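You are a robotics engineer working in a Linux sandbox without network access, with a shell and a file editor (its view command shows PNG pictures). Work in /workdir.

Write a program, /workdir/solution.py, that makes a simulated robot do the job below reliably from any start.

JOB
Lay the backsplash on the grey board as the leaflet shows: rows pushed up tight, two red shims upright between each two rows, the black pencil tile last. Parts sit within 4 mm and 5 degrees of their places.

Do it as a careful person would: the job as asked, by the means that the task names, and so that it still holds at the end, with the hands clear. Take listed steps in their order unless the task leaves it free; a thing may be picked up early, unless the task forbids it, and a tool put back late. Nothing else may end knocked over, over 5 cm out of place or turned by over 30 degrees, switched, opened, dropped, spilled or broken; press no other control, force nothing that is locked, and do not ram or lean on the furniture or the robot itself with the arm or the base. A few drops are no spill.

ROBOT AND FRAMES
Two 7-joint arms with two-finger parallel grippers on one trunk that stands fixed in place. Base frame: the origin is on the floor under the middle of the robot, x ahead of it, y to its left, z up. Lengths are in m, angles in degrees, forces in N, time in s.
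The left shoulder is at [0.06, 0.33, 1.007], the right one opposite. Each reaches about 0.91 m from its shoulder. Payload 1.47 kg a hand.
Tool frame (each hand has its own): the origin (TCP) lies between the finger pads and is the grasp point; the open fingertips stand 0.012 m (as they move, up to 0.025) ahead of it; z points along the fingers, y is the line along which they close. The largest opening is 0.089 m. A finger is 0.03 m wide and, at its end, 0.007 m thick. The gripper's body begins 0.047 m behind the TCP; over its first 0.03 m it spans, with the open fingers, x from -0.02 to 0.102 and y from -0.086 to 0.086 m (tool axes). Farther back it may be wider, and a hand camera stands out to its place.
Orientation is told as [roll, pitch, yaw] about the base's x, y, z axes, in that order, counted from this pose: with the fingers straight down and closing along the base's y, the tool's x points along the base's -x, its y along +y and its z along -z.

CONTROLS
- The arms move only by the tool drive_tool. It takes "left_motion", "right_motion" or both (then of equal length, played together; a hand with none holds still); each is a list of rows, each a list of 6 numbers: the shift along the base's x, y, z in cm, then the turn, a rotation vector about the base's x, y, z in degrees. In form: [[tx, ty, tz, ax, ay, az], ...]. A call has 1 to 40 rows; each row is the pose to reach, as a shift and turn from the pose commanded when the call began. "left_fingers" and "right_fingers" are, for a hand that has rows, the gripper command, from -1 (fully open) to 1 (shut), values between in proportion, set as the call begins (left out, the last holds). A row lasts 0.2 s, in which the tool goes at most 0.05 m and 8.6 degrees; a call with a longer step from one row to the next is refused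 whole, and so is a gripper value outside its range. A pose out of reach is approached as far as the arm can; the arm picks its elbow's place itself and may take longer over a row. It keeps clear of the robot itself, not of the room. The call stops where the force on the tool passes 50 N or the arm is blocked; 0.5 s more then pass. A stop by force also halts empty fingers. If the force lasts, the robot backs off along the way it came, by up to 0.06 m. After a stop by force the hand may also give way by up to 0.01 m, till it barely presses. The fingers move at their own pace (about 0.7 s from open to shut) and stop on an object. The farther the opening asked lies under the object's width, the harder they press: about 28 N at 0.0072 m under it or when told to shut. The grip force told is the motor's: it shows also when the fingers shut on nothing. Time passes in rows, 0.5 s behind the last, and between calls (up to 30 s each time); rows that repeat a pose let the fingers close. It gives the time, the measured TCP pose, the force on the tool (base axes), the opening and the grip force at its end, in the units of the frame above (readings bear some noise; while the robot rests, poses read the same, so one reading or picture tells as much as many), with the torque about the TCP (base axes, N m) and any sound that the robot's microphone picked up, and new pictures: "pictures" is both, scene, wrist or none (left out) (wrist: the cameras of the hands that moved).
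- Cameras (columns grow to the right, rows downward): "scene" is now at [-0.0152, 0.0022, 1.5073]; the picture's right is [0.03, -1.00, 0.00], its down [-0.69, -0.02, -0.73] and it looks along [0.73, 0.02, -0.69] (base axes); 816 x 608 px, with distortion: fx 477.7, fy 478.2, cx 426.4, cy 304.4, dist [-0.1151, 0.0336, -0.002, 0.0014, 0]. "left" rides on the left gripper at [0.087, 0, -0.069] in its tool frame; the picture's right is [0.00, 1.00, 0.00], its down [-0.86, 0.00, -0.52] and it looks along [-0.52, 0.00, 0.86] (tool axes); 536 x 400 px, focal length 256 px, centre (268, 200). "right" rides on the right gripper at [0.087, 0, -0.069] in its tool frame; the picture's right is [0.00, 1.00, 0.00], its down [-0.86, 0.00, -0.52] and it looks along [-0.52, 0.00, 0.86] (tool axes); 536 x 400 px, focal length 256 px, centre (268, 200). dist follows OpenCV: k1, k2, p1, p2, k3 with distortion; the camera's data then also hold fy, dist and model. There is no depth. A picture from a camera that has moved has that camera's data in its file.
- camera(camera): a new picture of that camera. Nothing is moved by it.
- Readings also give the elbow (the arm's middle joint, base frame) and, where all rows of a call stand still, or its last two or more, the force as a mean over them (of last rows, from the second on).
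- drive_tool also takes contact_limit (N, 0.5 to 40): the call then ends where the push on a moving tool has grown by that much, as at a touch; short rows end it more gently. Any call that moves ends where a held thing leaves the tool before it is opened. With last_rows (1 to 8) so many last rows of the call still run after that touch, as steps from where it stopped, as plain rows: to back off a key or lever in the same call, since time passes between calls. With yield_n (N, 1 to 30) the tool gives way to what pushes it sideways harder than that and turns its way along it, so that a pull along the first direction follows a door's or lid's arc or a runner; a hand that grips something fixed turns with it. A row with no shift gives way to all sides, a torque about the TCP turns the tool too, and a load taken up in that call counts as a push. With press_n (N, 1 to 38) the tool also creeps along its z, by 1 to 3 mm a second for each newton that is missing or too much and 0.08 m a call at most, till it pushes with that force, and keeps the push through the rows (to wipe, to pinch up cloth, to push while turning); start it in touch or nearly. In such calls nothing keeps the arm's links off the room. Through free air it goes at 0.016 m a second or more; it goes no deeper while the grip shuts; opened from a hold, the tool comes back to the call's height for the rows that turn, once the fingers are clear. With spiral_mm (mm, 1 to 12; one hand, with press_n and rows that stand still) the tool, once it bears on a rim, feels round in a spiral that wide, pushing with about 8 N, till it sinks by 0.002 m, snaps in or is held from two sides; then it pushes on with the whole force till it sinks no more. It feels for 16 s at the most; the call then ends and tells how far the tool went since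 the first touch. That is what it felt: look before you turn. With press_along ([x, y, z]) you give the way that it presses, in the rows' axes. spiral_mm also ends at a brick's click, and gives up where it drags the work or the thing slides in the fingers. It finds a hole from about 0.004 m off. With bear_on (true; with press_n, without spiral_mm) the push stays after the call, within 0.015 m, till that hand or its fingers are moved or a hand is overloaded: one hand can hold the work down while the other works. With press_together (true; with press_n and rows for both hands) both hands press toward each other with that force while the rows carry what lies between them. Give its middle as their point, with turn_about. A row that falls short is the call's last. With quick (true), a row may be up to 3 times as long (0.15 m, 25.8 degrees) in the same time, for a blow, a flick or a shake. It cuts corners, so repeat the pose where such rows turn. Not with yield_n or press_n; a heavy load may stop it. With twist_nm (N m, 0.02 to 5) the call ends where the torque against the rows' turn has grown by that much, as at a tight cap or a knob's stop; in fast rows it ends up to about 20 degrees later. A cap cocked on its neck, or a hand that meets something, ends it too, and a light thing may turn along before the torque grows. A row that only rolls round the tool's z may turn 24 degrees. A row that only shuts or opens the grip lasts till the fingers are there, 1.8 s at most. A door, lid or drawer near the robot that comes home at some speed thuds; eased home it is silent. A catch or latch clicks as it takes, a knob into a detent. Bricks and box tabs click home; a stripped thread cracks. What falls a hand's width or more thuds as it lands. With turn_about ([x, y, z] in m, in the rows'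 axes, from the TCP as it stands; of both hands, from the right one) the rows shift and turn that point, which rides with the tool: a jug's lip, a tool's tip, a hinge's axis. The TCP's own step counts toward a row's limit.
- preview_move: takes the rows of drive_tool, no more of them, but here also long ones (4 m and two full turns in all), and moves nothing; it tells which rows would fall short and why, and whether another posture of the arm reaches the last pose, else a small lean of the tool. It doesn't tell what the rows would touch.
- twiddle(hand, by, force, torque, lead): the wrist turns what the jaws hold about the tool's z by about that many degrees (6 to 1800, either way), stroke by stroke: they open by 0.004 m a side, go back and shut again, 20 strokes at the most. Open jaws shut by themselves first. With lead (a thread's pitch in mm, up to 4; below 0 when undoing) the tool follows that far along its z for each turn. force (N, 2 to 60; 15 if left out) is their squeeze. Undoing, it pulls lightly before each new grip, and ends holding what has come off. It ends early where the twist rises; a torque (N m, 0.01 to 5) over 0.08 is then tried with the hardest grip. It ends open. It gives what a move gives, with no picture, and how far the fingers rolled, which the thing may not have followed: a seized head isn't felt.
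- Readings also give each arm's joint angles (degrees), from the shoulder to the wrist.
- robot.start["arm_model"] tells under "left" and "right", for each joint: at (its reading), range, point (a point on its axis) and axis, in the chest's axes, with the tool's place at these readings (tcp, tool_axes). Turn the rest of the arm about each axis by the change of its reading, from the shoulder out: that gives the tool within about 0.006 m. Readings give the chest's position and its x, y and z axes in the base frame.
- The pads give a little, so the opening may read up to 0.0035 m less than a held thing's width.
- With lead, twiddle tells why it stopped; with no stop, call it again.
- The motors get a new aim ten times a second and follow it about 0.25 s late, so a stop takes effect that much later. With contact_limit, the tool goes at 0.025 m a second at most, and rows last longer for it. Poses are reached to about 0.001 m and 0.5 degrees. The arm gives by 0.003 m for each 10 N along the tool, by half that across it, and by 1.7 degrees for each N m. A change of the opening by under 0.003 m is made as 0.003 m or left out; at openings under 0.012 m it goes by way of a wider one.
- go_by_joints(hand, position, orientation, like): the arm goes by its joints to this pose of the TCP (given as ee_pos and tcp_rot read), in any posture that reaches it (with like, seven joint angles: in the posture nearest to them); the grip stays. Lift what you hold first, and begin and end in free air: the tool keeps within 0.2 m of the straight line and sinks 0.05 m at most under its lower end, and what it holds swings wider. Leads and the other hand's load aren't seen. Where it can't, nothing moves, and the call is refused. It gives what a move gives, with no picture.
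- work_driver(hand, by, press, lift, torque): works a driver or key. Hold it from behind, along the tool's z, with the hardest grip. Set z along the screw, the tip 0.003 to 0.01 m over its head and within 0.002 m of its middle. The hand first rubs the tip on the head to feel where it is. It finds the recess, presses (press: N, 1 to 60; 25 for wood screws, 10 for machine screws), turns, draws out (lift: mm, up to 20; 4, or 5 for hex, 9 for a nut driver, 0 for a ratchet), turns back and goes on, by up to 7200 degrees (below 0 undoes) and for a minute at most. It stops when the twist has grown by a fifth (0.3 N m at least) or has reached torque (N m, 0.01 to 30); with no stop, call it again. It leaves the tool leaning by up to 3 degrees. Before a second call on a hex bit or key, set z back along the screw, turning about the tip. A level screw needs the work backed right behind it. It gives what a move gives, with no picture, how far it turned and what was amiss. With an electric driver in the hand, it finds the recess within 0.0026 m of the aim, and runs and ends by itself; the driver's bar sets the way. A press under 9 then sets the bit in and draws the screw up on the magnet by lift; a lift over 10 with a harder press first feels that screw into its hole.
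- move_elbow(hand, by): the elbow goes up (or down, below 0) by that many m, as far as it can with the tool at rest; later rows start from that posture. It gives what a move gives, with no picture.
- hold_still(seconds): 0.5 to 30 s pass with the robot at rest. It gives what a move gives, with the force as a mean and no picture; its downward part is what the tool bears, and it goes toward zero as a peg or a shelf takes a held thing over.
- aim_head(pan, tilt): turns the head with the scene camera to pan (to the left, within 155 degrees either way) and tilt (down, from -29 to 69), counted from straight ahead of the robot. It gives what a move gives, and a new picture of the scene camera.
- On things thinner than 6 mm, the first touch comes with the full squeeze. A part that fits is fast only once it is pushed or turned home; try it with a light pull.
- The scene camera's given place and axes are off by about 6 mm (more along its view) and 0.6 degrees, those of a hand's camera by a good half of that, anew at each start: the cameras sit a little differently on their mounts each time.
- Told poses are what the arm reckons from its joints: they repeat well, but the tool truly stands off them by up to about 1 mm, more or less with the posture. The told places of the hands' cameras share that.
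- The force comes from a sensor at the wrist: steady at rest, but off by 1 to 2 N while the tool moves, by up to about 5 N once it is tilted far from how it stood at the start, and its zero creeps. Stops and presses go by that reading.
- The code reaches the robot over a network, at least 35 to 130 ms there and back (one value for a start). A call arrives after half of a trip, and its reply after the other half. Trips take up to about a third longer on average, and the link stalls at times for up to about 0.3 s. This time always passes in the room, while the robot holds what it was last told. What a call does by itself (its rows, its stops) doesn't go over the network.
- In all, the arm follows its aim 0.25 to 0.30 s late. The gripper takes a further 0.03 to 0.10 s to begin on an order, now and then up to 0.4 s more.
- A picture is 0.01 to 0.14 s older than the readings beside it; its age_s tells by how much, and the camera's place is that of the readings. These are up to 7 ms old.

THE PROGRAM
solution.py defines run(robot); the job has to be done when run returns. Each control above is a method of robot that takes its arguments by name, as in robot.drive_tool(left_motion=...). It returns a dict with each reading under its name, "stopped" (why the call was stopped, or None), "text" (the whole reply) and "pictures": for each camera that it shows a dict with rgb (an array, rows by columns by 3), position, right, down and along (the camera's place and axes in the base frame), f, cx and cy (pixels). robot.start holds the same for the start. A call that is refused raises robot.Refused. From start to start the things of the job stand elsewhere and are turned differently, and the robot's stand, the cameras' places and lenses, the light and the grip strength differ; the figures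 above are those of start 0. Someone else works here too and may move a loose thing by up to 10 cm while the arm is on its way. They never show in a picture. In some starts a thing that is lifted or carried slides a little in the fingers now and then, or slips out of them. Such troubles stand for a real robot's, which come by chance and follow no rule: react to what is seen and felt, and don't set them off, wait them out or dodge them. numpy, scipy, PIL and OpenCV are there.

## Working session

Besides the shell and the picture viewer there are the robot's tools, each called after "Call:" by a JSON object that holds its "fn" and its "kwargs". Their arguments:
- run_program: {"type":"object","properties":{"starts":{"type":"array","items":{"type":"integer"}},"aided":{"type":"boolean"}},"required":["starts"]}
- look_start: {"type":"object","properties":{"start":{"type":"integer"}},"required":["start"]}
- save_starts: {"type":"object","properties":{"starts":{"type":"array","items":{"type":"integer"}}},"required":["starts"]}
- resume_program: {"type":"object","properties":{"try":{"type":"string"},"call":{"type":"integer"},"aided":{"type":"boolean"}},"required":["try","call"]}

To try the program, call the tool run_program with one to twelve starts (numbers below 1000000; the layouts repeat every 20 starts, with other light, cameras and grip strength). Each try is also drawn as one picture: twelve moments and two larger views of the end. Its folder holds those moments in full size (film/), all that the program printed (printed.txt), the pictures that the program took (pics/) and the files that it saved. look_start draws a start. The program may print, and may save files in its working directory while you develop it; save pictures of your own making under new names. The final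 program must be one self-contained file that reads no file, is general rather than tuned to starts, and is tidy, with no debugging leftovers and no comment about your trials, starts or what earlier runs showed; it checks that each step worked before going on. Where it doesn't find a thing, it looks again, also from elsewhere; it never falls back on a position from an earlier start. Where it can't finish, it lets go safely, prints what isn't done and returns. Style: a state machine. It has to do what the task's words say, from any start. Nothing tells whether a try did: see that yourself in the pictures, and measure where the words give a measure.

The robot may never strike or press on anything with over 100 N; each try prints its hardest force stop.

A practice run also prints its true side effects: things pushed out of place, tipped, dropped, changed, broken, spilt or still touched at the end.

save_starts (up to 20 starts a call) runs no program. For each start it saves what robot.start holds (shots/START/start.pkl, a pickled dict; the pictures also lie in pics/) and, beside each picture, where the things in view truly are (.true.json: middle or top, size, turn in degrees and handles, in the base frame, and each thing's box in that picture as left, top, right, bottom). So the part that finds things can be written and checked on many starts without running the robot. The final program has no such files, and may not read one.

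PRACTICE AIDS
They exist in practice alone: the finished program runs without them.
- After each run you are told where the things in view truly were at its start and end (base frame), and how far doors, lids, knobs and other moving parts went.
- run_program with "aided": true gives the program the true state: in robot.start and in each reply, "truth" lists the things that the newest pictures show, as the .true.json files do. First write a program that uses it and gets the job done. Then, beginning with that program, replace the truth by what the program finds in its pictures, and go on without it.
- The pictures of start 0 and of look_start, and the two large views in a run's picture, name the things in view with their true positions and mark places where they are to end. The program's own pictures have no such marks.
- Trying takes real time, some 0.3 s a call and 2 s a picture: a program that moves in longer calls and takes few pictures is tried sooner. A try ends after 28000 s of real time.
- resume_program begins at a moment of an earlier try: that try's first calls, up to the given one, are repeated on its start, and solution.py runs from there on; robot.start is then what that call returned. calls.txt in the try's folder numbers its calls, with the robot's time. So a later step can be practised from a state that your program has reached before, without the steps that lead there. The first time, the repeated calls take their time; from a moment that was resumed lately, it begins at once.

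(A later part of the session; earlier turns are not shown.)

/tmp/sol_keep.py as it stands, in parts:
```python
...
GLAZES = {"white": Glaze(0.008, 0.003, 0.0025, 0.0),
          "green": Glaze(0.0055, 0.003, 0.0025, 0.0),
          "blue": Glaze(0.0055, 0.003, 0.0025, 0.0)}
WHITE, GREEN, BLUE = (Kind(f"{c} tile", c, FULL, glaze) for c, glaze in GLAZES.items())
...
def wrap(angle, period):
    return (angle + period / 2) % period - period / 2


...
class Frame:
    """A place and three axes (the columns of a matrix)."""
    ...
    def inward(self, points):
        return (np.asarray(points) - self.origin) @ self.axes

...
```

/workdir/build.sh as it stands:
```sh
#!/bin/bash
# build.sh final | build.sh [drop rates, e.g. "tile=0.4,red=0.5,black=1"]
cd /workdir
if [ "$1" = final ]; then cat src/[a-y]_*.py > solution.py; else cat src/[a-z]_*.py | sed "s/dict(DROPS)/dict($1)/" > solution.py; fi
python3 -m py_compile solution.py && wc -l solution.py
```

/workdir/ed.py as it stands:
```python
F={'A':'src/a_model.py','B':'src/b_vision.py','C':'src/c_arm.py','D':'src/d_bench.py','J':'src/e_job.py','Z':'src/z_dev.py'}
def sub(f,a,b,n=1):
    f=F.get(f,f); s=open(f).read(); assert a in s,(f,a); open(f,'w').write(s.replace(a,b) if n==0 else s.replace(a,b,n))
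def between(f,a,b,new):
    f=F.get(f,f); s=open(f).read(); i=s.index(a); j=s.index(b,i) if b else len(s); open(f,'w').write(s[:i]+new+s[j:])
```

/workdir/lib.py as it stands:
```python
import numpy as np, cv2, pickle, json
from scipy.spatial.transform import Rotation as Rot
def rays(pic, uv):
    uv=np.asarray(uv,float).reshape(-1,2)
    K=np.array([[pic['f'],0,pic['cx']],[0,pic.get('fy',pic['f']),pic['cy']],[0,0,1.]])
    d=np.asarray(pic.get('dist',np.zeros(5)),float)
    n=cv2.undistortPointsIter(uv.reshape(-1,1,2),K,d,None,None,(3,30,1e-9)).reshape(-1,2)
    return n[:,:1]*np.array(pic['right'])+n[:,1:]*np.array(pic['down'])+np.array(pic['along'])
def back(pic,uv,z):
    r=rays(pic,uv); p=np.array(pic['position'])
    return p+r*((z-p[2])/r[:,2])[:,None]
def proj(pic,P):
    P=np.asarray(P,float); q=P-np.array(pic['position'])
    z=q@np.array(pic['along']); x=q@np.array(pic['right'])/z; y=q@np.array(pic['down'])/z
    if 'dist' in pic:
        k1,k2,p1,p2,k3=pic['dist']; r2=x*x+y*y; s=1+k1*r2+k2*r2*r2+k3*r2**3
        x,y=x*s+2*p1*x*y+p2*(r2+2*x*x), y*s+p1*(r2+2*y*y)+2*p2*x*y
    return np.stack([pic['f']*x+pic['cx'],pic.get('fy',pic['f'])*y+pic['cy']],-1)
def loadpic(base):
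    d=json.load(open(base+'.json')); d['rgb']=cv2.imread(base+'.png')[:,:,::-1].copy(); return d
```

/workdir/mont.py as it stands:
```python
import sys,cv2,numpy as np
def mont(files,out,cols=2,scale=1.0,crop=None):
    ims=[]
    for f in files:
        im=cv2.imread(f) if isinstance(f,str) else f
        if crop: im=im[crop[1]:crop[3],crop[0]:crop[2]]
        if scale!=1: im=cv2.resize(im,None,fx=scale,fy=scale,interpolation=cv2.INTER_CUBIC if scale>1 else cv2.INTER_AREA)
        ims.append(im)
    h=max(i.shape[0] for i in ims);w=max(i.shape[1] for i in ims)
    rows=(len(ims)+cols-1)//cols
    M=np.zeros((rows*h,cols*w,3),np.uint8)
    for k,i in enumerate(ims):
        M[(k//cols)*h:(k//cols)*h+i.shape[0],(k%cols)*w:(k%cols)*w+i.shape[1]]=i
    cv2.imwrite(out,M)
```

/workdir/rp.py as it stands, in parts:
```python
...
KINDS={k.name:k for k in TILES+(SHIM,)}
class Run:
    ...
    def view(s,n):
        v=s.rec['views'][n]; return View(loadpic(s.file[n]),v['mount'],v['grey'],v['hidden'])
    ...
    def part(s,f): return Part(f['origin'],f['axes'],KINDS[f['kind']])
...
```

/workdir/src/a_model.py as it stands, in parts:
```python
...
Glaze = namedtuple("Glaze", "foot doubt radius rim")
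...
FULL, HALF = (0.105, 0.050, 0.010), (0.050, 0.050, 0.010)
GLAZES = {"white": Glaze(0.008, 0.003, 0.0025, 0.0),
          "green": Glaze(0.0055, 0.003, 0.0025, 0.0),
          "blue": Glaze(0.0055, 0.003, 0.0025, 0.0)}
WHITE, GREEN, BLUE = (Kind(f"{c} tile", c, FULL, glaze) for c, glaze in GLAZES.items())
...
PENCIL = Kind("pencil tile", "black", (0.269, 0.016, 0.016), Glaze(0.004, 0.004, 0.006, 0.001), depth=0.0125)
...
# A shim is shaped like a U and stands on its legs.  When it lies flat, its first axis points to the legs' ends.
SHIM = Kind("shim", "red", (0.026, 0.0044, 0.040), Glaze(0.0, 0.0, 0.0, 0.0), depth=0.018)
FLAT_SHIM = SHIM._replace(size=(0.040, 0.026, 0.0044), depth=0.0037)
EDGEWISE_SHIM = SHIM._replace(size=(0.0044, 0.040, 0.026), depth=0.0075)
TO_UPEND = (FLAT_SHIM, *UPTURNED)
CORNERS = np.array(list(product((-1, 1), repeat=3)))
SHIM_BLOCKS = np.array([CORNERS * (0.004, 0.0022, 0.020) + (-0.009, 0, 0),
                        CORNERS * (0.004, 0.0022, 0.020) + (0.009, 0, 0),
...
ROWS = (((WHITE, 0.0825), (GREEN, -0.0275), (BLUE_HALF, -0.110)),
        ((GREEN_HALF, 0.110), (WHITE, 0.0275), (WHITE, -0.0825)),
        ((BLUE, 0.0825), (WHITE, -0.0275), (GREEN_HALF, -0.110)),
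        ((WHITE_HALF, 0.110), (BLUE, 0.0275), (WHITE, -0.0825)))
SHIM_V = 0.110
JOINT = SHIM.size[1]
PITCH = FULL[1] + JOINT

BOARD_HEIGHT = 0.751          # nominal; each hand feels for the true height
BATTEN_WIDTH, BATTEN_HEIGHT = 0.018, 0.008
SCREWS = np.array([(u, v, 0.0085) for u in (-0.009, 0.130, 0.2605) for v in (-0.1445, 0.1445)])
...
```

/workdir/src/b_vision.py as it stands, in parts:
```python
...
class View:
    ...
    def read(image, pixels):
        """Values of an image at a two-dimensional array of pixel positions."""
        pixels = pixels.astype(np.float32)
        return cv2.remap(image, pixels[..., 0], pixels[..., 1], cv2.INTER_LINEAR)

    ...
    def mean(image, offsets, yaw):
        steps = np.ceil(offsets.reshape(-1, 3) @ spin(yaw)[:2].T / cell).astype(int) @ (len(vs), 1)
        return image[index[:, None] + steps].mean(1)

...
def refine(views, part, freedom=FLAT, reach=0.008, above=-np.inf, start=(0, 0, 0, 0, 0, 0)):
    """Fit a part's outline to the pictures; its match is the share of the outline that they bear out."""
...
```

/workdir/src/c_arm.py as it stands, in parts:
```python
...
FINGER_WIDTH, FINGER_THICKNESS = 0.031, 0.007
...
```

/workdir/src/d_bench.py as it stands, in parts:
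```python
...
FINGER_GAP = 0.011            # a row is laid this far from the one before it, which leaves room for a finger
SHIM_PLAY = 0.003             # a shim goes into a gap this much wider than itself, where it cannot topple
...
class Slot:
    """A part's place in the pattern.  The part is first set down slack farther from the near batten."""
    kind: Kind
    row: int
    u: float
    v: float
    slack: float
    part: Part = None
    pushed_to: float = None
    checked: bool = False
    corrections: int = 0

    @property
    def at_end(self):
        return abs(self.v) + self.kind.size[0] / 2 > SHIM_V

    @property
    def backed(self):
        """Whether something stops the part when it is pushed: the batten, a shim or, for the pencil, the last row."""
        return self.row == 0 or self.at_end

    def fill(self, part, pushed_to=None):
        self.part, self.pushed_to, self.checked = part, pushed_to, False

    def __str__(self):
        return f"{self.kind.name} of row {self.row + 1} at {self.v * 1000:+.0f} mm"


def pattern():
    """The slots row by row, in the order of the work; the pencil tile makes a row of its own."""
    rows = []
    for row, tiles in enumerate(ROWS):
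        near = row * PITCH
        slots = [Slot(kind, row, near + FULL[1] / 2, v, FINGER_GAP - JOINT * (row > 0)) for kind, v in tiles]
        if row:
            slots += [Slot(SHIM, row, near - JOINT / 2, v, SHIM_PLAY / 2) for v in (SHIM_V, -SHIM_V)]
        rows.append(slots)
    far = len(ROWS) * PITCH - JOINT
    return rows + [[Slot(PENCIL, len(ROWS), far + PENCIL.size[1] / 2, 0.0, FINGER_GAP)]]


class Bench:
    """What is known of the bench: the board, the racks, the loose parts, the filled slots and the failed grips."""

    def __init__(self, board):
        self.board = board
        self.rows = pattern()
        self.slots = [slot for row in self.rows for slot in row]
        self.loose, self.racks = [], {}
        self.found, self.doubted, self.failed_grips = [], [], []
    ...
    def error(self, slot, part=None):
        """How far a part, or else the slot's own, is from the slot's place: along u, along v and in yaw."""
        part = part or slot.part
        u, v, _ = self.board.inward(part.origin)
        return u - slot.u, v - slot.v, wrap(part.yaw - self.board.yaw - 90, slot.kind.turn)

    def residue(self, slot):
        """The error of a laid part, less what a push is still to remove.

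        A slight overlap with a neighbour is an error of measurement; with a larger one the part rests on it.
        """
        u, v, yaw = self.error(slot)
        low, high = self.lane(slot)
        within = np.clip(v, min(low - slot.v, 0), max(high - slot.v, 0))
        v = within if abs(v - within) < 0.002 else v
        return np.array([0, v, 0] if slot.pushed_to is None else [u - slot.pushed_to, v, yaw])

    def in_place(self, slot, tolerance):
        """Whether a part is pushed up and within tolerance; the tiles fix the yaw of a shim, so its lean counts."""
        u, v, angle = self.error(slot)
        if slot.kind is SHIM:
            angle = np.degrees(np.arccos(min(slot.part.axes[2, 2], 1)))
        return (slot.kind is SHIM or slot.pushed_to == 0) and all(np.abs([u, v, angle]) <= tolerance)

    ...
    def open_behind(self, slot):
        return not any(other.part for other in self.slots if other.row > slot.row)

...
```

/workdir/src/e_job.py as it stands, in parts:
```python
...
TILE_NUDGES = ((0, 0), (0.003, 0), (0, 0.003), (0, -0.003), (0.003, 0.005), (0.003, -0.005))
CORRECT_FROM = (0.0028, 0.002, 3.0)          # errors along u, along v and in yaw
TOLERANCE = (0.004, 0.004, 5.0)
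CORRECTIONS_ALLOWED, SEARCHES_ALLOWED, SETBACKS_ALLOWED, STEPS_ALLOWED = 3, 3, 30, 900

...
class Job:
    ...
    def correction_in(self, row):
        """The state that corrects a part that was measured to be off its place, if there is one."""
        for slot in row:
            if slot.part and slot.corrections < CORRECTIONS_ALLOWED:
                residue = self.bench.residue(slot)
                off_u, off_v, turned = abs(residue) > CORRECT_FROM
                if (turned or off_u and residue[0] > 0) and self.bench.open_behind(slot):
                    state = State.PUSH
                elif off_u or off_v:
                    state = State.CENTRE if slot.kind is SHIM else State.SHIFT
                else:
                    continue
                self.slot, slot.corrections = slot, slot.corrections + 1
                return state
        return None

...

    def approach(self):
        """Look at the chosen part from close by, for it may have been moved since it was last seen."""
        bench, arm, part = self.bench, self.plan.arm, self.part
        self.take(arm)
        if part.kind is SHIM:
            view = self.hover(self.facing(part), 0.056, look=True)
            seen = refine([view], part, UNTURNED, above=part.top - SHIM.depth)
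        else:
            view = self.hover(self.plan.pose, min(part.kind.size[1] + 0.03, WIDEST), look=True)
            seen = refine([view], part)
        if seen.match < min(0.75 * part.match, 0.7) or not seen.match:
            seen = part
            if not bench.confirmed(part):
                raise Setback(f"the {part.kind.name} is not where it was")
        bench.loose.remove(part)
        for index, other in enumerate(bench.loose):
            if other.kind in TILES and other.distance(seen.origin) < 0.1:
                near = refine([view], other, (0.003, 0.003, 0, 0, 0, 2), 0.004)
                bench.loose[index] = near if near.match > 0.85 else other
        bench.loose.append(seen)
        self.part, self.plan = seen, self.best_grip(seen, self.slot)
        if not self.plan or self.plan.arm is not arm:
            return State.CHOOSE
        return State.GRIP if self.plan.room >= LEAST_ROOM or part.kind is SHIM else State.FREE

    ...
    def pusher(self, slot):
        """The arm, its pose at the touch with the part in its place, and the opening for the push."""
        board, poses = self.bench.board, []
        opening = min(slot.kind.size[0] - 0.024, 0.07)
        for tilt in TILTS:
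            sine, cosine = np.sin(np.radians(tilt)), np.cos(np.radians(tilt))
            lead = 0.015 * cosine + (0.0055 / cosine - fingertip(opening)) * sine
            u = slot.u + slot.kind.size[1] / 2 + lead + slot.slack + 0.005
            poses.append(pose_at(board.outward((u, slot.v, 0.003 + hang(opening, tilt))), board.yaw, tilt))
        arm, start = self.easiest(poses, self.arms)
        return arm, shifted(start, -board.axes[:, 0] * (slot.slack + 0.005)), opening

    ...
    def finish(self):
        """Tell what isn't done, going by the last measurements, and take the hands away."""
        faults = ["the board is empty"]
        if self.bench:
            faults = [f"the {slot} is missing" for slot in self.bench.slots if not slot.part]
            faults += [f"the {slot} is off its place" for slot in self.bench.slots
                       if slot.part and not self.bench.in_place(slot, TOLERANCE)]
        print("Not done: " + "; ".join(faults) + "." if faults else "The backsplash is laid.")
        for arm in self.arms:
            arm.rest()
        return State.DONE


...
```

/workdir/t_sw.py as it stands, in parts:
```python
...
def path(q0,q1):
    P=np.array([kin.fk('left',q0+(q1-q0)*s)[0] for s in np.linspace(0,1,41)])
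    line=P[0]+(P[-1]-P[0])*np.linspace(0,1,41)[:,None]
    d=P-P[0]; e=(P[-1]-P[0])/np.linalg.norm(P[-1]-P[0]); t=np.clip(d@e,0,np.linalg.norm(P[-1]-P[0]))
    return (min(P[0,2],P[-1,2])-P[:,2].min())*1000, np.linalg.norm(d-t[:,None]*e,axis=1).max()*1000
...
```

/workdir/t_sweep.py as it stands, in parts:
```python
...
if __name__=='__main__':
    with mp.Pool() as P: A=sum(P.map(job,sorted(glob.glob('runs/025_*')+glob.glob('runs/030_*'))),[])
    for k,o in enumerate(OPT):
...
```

```bash
cd /workdir && cp -r src old/src_029 2>/dev/null; cat > /tmp/e1.py <<'EOF'
from ed import *
# glaze
sub('A','''GLAZES = {"white": Glaze(0.008, 0.003, 0.0025, 0.0),
          "green": Glaze(0.0055, 0.003, 0.0025, 0.0),
          "blue": Glaze(0.0055, 0.003, 0.0025, 0.0)}''','''GLAZES = {"white": Glaze(0.008, 0.003, 0.0015, 0.0),
          "green": Glaze(0.0055, 0.003, 0.0015, 0.0),
          "blue": Glaze(0.0055, 0.003, 0.0015, 0.0)}''')
sub('A','(0.026, 0.0044, 0.040)','(0.026, 0.0042, 0.040)')
sub('A','size=(0.040, 0.026, 0.0044), depth=0.0037','size=(0.040, 0.026, 0.0042), depth=0.0035')
sub('A','size=(0.0044, 0.040, 0.026)','size=(0.0042, 0.040, 0.026)')
sub('A',', 0.0022, ',', 0.0021, ',0)
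sub('A','''JOINT = SHIM.size[1]
PITCH = FULL[1] + JOINT
''','''JOINT = SHIM.size[1]
PITCH = FULL[1] + JOINT
SPARE = 0.0006                # the leaflet's joints are wider than a shim; a tile that no shim backs keeps this of each
TOLERANCE = (0.004, 0.004, 5.0)          # along u, along v and in yaw
''')
between('D','def pattern():','class Bench:','''def pattern():
    """The slots row by row, in the order of the work; the pencil tile makes a row of its own."""
    rows, edge = [], 0.0
    for row, tiles in enumerate((*ROWS, ((PENCIL, 0.0),))):
        slots = []
        for kind, v in tiles:
            slot = Slot(kind, row, row * PITCH - JOINT * (kind is PENCIL) + kind.size[1] / 2, v)
            slot.u += 0.0 if slot.backed else row * SPARE
            slot.slack = edge + FINGER_GAP + kind.size[1] / 2 - slot.u
            slots.append(slot)
        edge = max(slot.u + slot.kind.size[1] / 2 for slot in slots)
        if 0 < row < len(ROWS):
            slots += [Slot(SHIM, row, row * PITCH - JOINT / 2, v, SHIM_PLAY / 2) for v in (SHIM_V, -SHIM_V)]
        rows.append(slots)
    return rows


''')
sub('D','    slack: float\n','    slack: float = 0.0\n')
sub('D','''        A slight overlap with a neighbour is an error of measurement; with a larger one the part rests on it.
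        """
        u, v, yaw = self.error(slot)
''','''        A slight overlap with a neighbour is an error of measurement; with a larger one the part rests on it.
        A part that has a later row behind it is not drawn against that row for a small error.
        """
        u, v, yaw = self.error(slot)
        u = u if self.open_behind(slot) or abs(u) > TOLERANCE[0] else 0.0
''')
sub('D','''    def in_place(self, slot, tolerance):
        """Whether''','''    def in_place(self, slot):
        """Whether''')
sub('D','<= tolerance)','<= TOLERANCE)')
sub('J','self.bench.in_place(slot, TOLERANCE)','self.bench.in_place(slot)')
sub('J','''CORRECT_FROM = (0.0028, 0.002, 3.0)          # errors along u, along v and in yaw
TOLERANCE = (0.004, 0.004, 5.0)
''','''CORRECT_FROM = np.array([0.0028, 0.0021, 3.0])          # errors along u, along v and in yaw
STRICTER_BY_ROW = np.array([0.0, 0.0002, 0.0])          # later rows, pushed up tight, use up more of the tolerance
''')
sub('J','abs(residue) > CORRECT_FROM','abs(residue) > CORRECT_FROM - slot.row * STRICTER_BY_ROW')
sub('J','lead = 0.015 * cosine','lead = FINGER_WIDTH / 2 * cosine')
EOF
PYTHONPATH=. python3 /tmp/e1.py && ./build.sh && python3 - <<'EOF'
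import sys; sys.path.insert(0,'/workdir')
import os; os.chdir('/tmp')
exec(open('/workdir/src/a_model.py').read()+open('/workdir/src/b_vision.py').read()+open('/workdir/src/c_arm.py').read()+open('/workdir/src/d_bench.py').read())
for r in pattern():
    for s in r: print(s, round(s.u*1000,1), round(s.slack*1000,1), s.backed)
EOF
cat rp.py; cat t_bias.py
```

```text
1862 solution.py
white tile of row 1 at +82 mm 25.0 11.0 True
green tile of row 1 at -28 mm 25.0 11.0 True
blue half tile of row 1 at -110 mm 25.0 11.0 True
green half tile of row 2 at +110 mm 79.2 6.8 True
white tile of row 2 at +28 mm 79.8 6.2 False
white tile of row 2 at -82 mm 79.2 6.8 True
shim of row 2 at +110 mm 52.1 1.5 True
shim of row 2 at -110 mm 52.1 1.5 True
blue tile of row 3 at +82 mm 133.4 7.4 True
white tile of row 3 at -28 mm 134.6 6.2 False
green half tile of row 3 at -110 mm 133.4 7.4 True
shim of row 3 at +110 mm 106.3 1.5 True
shim of row 3 at -110 mm 106.3 1.5 True
white half tile of row 4 at +110 mm 187.6 8.0 True
blue tile of row 4 at +28 mm 189.4 6.2 False
white tile of row 4 at -82 mm 187.6 8.0 True
shim of row 4 at +110 mm 160.5 1.5 True
shim of row 4 at -110 mm 160.5 1.5 True
pencil tile of row 5 at +0 mm 220.6 12.8 True
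"""replay helpers: R=Run('runs/008_start2'); R.view(n); R.fits"""
import glob,pickle,json,sys,time
exec(''.join(open(f).read() for f in sorted(glob.glob('/workdir/src/[a-y]_*.py'))))
from lib import loadpic
from mont import mont
np.set_printoptions(precision=4,suppress=True,linewidth=190)
KINDS={k.name:k for k in TILES+(SHIM,)}
class Run:
    def __init__(s,d):
        if not d.startswith('runs'): a,_,b=d.partition('.'); d=glob.glob(f'/workdir/runs/{int(a):03d}_'+('start'+b if b else '*'))[0]
        s.d=d; s.rec=pickle.load(open(d+'/rec.pkl','rb')); s.fits=s.rec['fits']; s.board=Frame(*s.rec['board'])
        files=[f[:-5] for f in sorted(glob.glob(d+'/pics/*.json'),key=lambda f:int(f.split('/')[-1].split('_')[0])) if 'true' not in f and '/000_' not in f]
        pos=[np.array(json.load(open(f+'.json'))['position']) for f in files]; s.file={}; k=0
        for n,v in s.rec['views'].items():
            j=k
            while j<len(files) and np.linalg.norm(pos[j]-v['pos'])>2e-4: j+=1
            if j<len(files): s.file[n]=files[j]; k=j+1
    def view(s,n):
        v=s.rec['views'][n]; return View(loadpic(s.file[n]),v['mount'],v['grey'],v['hidden'])
    def img(s,n):
        im=cv2.imread(s.file[n]+'.png'); cv2.putText(im,str(n),(5,20),0,0.7,(0,255,255),2); return im
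    def part(s,f): return Part(f['origin'],f['axes'],KINDS[f['kind']])
    def pp(s,p): return '%s %s %s m%.2f'%(p.kind.name,(s.board.inward(p.origin)*1000).round(1),Rotation.from_matrix(s.board.axes.T@p.axes).as_euler('xyz',degrees=True).round(1),p.match)
def draw(v,parts,s=2,above=-9,mask=False):
    im=v.picture['rgb'][...,::-1].copy()
    if mask: im[v.clear<1]=im[v.clear<1]//2+np.array([60,0,60],np.uint8)
    im=cv2.resize(im,None,fx=s,fy=s,interpolation=cv2.INTER_CUBIC)
    for p in parts:
        for q in v.project(p.outward(outline(v,p,above)[0])): cv2.circle(im,tuple((q*s+(s-1)/2).round().astype(int).tolist()),1,(0,255,255),-1)
    return im
if __name__=='__main__':
    R=Run(sys.argv[1]); ns=[int(a) for a in sys.argv[2:]]
    mont([R.img(n) for n in ns],'/workdir/v/a.png',min(3,len(ns)))
"""bias of the check's and the inspection's fits against the truth, by slot"""
from rp import *
import collections
D=collections.defaultdict(list)
for d in sorted(sum([glob.glob(f'runs/{int(r):03d}_*') for r in sys.argv[1:]],[])):
    rec=pickle.load(open(d+'/rec.pkl','rb')); b=Bench(Frame(*rec['board']))
    for f in rec['fits']:
        if f['state'] not in ('check','inspect') or f['kind']=='shim' or f['out'][2]<0.45: continue
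        o=f['out'][0]; T=[t for n in f['views'] for t in rec['views'][n]['truth'] if t['name']==f['kind'] and np.linalg.norm(o[:2]-t['centre'][:2])<0.008]
        if not T: continue
        s=min(b.slots,key=lambda s:np.linalg.norm(b.target(s).origin-o))
        if s.kind.name!=f['kind']: continue
        c=np.array(T[0]['centre']); true=np.append(b.board.origin[:2].round(2),0.751)
        D[(f['state'],s.row,-s.v,s.kind.name)].append((b.board.inward(o)-(c-true))[:2]*1000)
for k in sorted(D):
    a=np.array(D[k]); print(k,len(a),'u %+.1f sd %.1f [%+.1f %+.1f]  v %+.1f sd %.1f [%+.1f %+.1f]'%(a[:,0].mean(),a[:,0].std(),a[:,0].min(),a[:,0].max(),a[:,1].mean(),a[:,1].std(),a[:,1].min(),a[:,1].max()))
```

```bash
cd /workdir && cat > t_sweep2.py <<'EOF'
"""re-fit recorded tile fits with other glaze models, incl. approach"""
from rp import *
import collections, multiprocessing as mp
OPT=[(f,r) for f in (0.0,0.001,0.002) for r in (0.001,0.0015,0.0025)]
def job(d):
    R=Run(d); b=Bench(R.board); true=np.append(b.board.origin[:2].round(2),0.751); out=[]; V={}; seen=set()
    for f in R.fits:
        if f['state'] not in ('check','inspect','approach','survey') or f['kind'] in('shim','pencil tile') or f['out'][2]<0.6 or f['kind'] not in KINDS: continue
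        if f['state']=='approach' and f['reach']<0.007: continue
        o=f['out'][0]; T=[t for n in f['views'] for t in R.rec['views'][n]['truth'] if t['name']==f['kind'] and np.linalg.norm(o[:2]-t['centre'][:2])<0.008]
        key=(f['state'],tuple((o[:2]/0.03).round()))
        if not T or key in seen or any(n not in R.file for n in f['views']): continue
        seen.add(key); vs=[V.setdefault(n,None) or V.__setitem__(n,R.view(n)) or V[n] for n in f['views']]; p=R.part(f); es=[]
        for df,r in OPT:
            g=p.kind.glaze; q=refine(vs,replace(p,kind=p.kind._replace(glaze=Glaze(g.foot+df,g.doubt,r,0.0))),reach=f['reach'])
            es.append([*((b.board.inward(q.origin)-(np.array(T[0]['centre'])-true))[:2]*1000),q.match])
        out.append((f['state'],p.kind.colour,es))
    return out
if __name__=='__main__':
    with mp.Pool() as P: A=sum(P.map(job,sorted(glob.glob('runs/025_*')+glob.glob('runs/030_*'))),[])
    for c in GLAZES:
      print(c)
      for k,o in enumerate(OPT):
        print(np.array(o)*1000,' | '.join('%s %s'%(st[:2],'%.2f %.2f m%.2f/%.2f'%(*np.sqrt((a[:,:2]**2).mean(0)),a[:,2].mean(),a[:,2].min())) for st in('survey','approach','inspect','check') for a in [np.array([e[k] for s,cc,e in A if s==st and cc==c])]))
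EOF
time python3 t_sweep2.py
```

```text
white
[0. 1.] su 0.55 0.59 m1.00/1.00 | ap 0.80 0.56 m1.00/1.00 | in 0.58 1.08 m1.00/0.91 | ch 0.61 0.62 m0.99/0.83
[0.  1.5] su 0.61 0.67 m1.00/1.00 | ap 0.85 0.56 m1.00/1.00 | in 0.59 1.15 m1.00/0.92 | ch 0.63 0.65 m0.99/0.83
[0.  2.5] su 0.79 0.83 m1.00/1.00 | ap 0.96 0.58 m1.00/1.00 | in 0.61 1.30 m1.00/0.92 | ch 0.68 0.77 m0.99/0.84
[1. 1.] su 0.46 0.47 m1.00/1.00 | ap 0.74 0.55 m1.00/1.00 | in 0.58 0.97 m1.00/0.92 | ch 0.60 0.61 m0.99/0.83
[1.  1.5] su 0.46 0.53 m1.00/1.00 | ap 0.77 0.56 m1.00/1.00 | in 0.58 1.04 m1.00/0.92 | ch 0.61 0.63 m0.99/0.83
[1.  2.5] su 0.57 0.66 m1.00/1.00 | ap 0.86 0.57 m1.00/1.00 | in 0.60 1.18 m1.00/0.92 | ch 0.65 0.73 m0.99/0.84
[2. 1.] su 0.59 0.42 m1.00/1.00 | ap 0.71 0.55 m1.00/1.00 | in 0.58 0.87 m1.00/0.92 | ch 0.58 0.61 m0.99/0.83
[2.  1.5] su 0.52 0.44 m1.00/1.00 | ap 0.73 0.55 m1.00/1.00 | in 0.58 0.92 m1.00/0.92 | ch 0.59 0.62 m0.99/0.83
[2.  2.5] su 0.48 0.53 m1.00/1.00 | ap 0.78 0.56 m1.00/1.00 | in 0.59 1.06 m1.00/0.92 | ch 0.63 0.70 m0.99/0.84
green
[0. 1.] su 0.52 0.43 m1.00/1.00 | ap 0.74 0.60 m1.00/1.00 | in 0.62 0.83 m0.98/0.81 | ch 0.80 0.77 m0.91/0.82
[0.  1.5] su 0.56 0.45 m1.00/1.00 | ap 0.79 0.60 m1.00/1.00 | in 0.62 0.81 m0.97/0.81 | ch 0.80 0.84 m0.90/0.82
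[0.  2.5] su 0.71 0.53 m1.00/1.00 | ap 0.92 0.61 m1.00/1.00 | in 0.63 0.81 m0.93/0.77 | ch 0.82 1.05 m0.89/0.82
[1. 1.] su 0.53 0.47 m1.00/1.00 | ap 0.71 0.60 m1.00/1.00 | in 0.63 0.87 m0.97/0.81 | ch 0.85 0.78 m0.91/0.82
[1.  1.5] su 0.49 0.45 m1.00/1.00 | ap 0.73 0.60 m1.00/1.00 | in 0.62 0.82 m0.96/0.81 | ch 0.84 0.83 m0.90/0.82
[1.  2.5] su 0.52 0.45 m1.00/1.00 | ap 0.84 0.60 m1.00/1.00 | in 0.62 0.79 m0.92/0.76 | ch 0.85 1.02 m0.89/0.82
[2. 1.] su 0.72 0.57 m1.00/1.00 | ap 0.71 0.61 m1.00/1.00 | in 0.63 0.94 m0.96/0.81 | ch 0.90 0.80 m0.90/0.82
[2.  1.5] su 0.62 0.52 m1.00/1.00 | ap 0.71 0.60 m1.00/1.00 | in 0.63 0.88 m0.95/0.77 | ch 0.89 0.84 m0.90/0.82
[2.  2.5] su 0.50 0.45 m1.00/1.00 | ap 0.76 0.60 m1.00/1.00 | in 0.62 0.80 m0.90/0.75 | ch 0.89 0.99 m0.88/0.80
blue
[0. 1.] su 0.47 0.64 m1.00/1.00 | ap 1.05 0.71 m0.88/0.72 | in 0.87 1.06 m1.00/1.00 | ch 0.76 0.72 m0.97/0.90
[0.  1.5] su 0.44 0.60 m1.00/1.00 | ap 1.02 0.71 m0.93/0.75 | in 0.87 1.06 m1.00/1.00 | ch 0.74 0.65 m0.97/0.90
[0.  2.5] su 0.50 0.56 m1.00/1.00 | ap 1.03 0.70 m0.99/0.77 | in 0.87 1.07 m1.00/0.99 | ch 0.74 0.57 m0.96/0.85
[1. 1.] su 0.63 0.76 m1.00/1.00 | ap 0.96 0.69 m0.93/0.75 | in 0.87 1.04 m1.00/1.00 | ch 0.79 0.77 m0.97/0.91
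[1.  1.5] su 0.53 0.70 m1.00/1.00 | ap 0.93 0.68 m0.97/0.76 | in 0.87 1.02 m1.00/1.00 | ch 0.76 0.69 m0.97/0.91
[1.  2.5] su 0.41 0.61 m1.00/1.00 | ap 0.95 0.68 m1.00/0.89 | in 0.87 1.02 m1.00/0.99 | ch 0.74 0.59 m0.96/0.84
[2. 1.] su 0.87 0.91 m1.00/1.00 | ap 0.91 0.67 m0.96/0.75 | in 0.87 1.06 m1.00/1.00 | ch 0.82 0.82 m0.97/0.90
[2.  1.5] su 0.75 0.83 m1.00/1.00 | ap 0.89 0.66 m0.98/0.77 | in 0.87 1.02 m1.00/1.00 | ch 0.78 0.74 m0.97/0.86
[2.  2.5] su 0.56 0.71 m1.00/1.00 | ap 0.89 0.66 m1.00/0.99 | in 0.87 0.98 m1.00/0.99 | ch 0.73 0.62 m0.96/0.83
real	1m12.249s
user	2m8.300s
sys	0m1.948s
```

```bash
cd /workdir && cat > /tmp/e2.py <<'EOF'
from ed import *
between('A','GLAZES = {','WHITE, GREEN, BLUE =','''GLAZES = {"white": Glaze(0.0095, 0.003, 0.001, 0.0),
          "green": Glaze(0.0055, 0.003, 0.001, 0.0),
          "blue": Glaze(0.0065, 0.003, 0.0025, 0.0)}
''')
EOF
PYTHONPATH=. python3 /tmp/e2.py && ./build.sh && cat > t_fin2.py <<'EOF'
"""true final errors against the leaflet's places (aided runs)"""
from rp import *
def place(s):
    u=0.025+0.055*s.row if s.kind is not SHIM else 0.055*s.row-0.0025
    return np.array([u,s.v])
allv=[]
for d in sorted(sum([glob.glob(f'runs/{int(r):03d}_*') for r in sys.argv[1:]],[])):
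    pr=open(d+'/printed.txt').read()
    if 'is laid' not in pr: print(d,pr[:200])
    rec=pickle.load(open(d+'/rec.pkl','rb')); o=rec['board'][0]; true=np.append(o[:2].round(2),0.751); b=Bench(Frame(true,np.eye(3)))
    ns=sorted(rec['views'])[-2:]; E={}
    for n in ns:
        for t in rec['views'][n]['truth']:
            c=np.array(t['centre'])-true
            S=[s for s in b.slots if s.kind.name in t['name']]
            if not S: continue
            s=min(S,key=lambda s:np.linalg.norm(place(s)-c[:2]))
            e=(c[:2]-place(s))*1000
            if np.linalg.norm(e)<12: E[s]=(e[0],e[1],wrap(t['yaw'],90),t['tilt'])
    a=np.array(list(E.values())); allv+=[(s.row,s.v,s.kind is SHIM,*e) for s,e in E.items()]
    print(d[5:],'n',len(a),'u',a[:,0].min().round(1),a[:,0].max().round(1),'v',a[:,1].min().round(1),a[:,1].max().round(1),'dist %.1f'%np.hypot(a[:,0],a[:,1]).max(),'yaw',abs(a[:,2]).max(),'tilt',a[:,3].max())
a=np.array(allv,float)
for row in range(4):
    for name,m in (('end',(abs(a[:,1])>0.05)&(a[:,2]==0)),('mid',abs(a[:,1])<0.05),('shim',a[:,2]==1)):
        m=m&(a[:,0]==row)
        if m.any(): print(row,name,m.sum(),'u mean %.2f sd %.2f min %.1f max %.1f'%(a[m,3].mean(),a[m,3].std(),a[m,3].min(),a[m,3].max()),'v rms %.2f max %.1f'%(np.sqrt((a[m,4]**2).mean()),abs(a[m,4]).max()),'dist max %.1f'%np.hypot(a[m,3],a[m,4]).max())
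print(np.sort(np.hypot(a[:,3],a[:,4]))[-12:].round(1))
EOF
python3 t_fin2.py 25 30
```

```text
1862 solution.py
025_start30 n 16 u -3.0 0.0 v -1.5 0.5 dist 3.0 yaw 0.0 tilt 0.0
025_start31 n 16 u -3.0 0.0 v -1.0 1.5 dist 3.4 yaw 2.0 tilt 0.0
025_start32 n 16 u -4.0 0.0 v -2.5 1.5 dist 4.0 yaw 0.0 tilt 0.0
025_start33 n 16 u -3.0 0.0 v -2.5 0.5 dist 3.4 yaw 1.0 tilt 0.0
025_start34 n 16 u -3.0 0.0 v -2.0 1.0 dist 3.0 yaw 0.0 tilt 0.0
025_start35 n 16 u -3.0 0.0 v -1.5 1.5 dist 3.0 yaw 0.0 tilt 0.0
025_start36 n 16 u -3.0 -0.0 v -1.0 1.5 dist 3.0 yaw 0.0 tilt 0.0
025_start37 n 16 u -3.0 1.0 v -2.0 1.0 dist 3.0 yaw 0.0 tilt 0.0
025_start38 n 16 u -3.0 -0.0 v -1.0 1.0 dist 3.0 yaw 0.0 tilt 0.0
025_start39 n 16 u -3.0 0.0 v -1.5 1.5 dist 3.4 yaw 0.0 tilt 0.0
030_start110 n 16 u -3.0 0.0 v -2.5 1.5 dist 3.9 yaw 0.0 tilt 0.0
030_start113 n 16 u -2.0 0.0 v -2.5 1.5 dist 3.2 yaw 1.0 tilt 0.0
0 end 24 u mean 0.00 sd 0.00 min -0.0 max 0.0 v rms 1.12 max 2.5 dist max 2.5
0 mid 12 u mean 0.08 sd 0.28 min -0.0 max 1.0 v rms 1.04 max 1.5 dist max 1.5
1 end 24 u mean -1.00 sd 0.00 min -1.0 max -1.0 v rms 0.61 max 1.0 dist max 1.4
1 mid 12 u mean -1.50 sd 0.96 min -3.0 max 0.0 v rms 1.32 max 2.5 dist max 3.4
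1 shim 13 u mean -0.50 sd 0.00 min -0.5 max -0.5 v rms 0.83 max 1.0 dist max 1.1
2 end 24 u mean -2.00 sd 0.00 min -2.0 max -2.0 v rms 0.61 max 1.5 dist max 2.5
2 mid 12 u mean -1.83 sd 0.69 min -3.0 max 0.0 v rms 1.32 max 2.5 dist max 3.9
2 shim 24 u mean -1.50 sd 0.00 min -1.5 max -1.5 v rms 0.68 max 1.0 dist max 1.8
3 end 24 u mean -2.00 sd 0.00 min -2.0 max -2.0 v rms 0.96 max 2.0 dist max 2.8
3 mid 12 u mean -2.75 sd 0.92 min -4.0 max 0.0 v rms 0.76 max 1.5 dist max 4.0
3 shim 11 u mean -1.50 sd 0.00 min -1.5 max -1.5 v rms 0.52 max 1.0 dist max 1.8
[3.  3.  3.  3.  3.  3.2 3.2 3.4 3.4 3.4 3.9 4. ]
```

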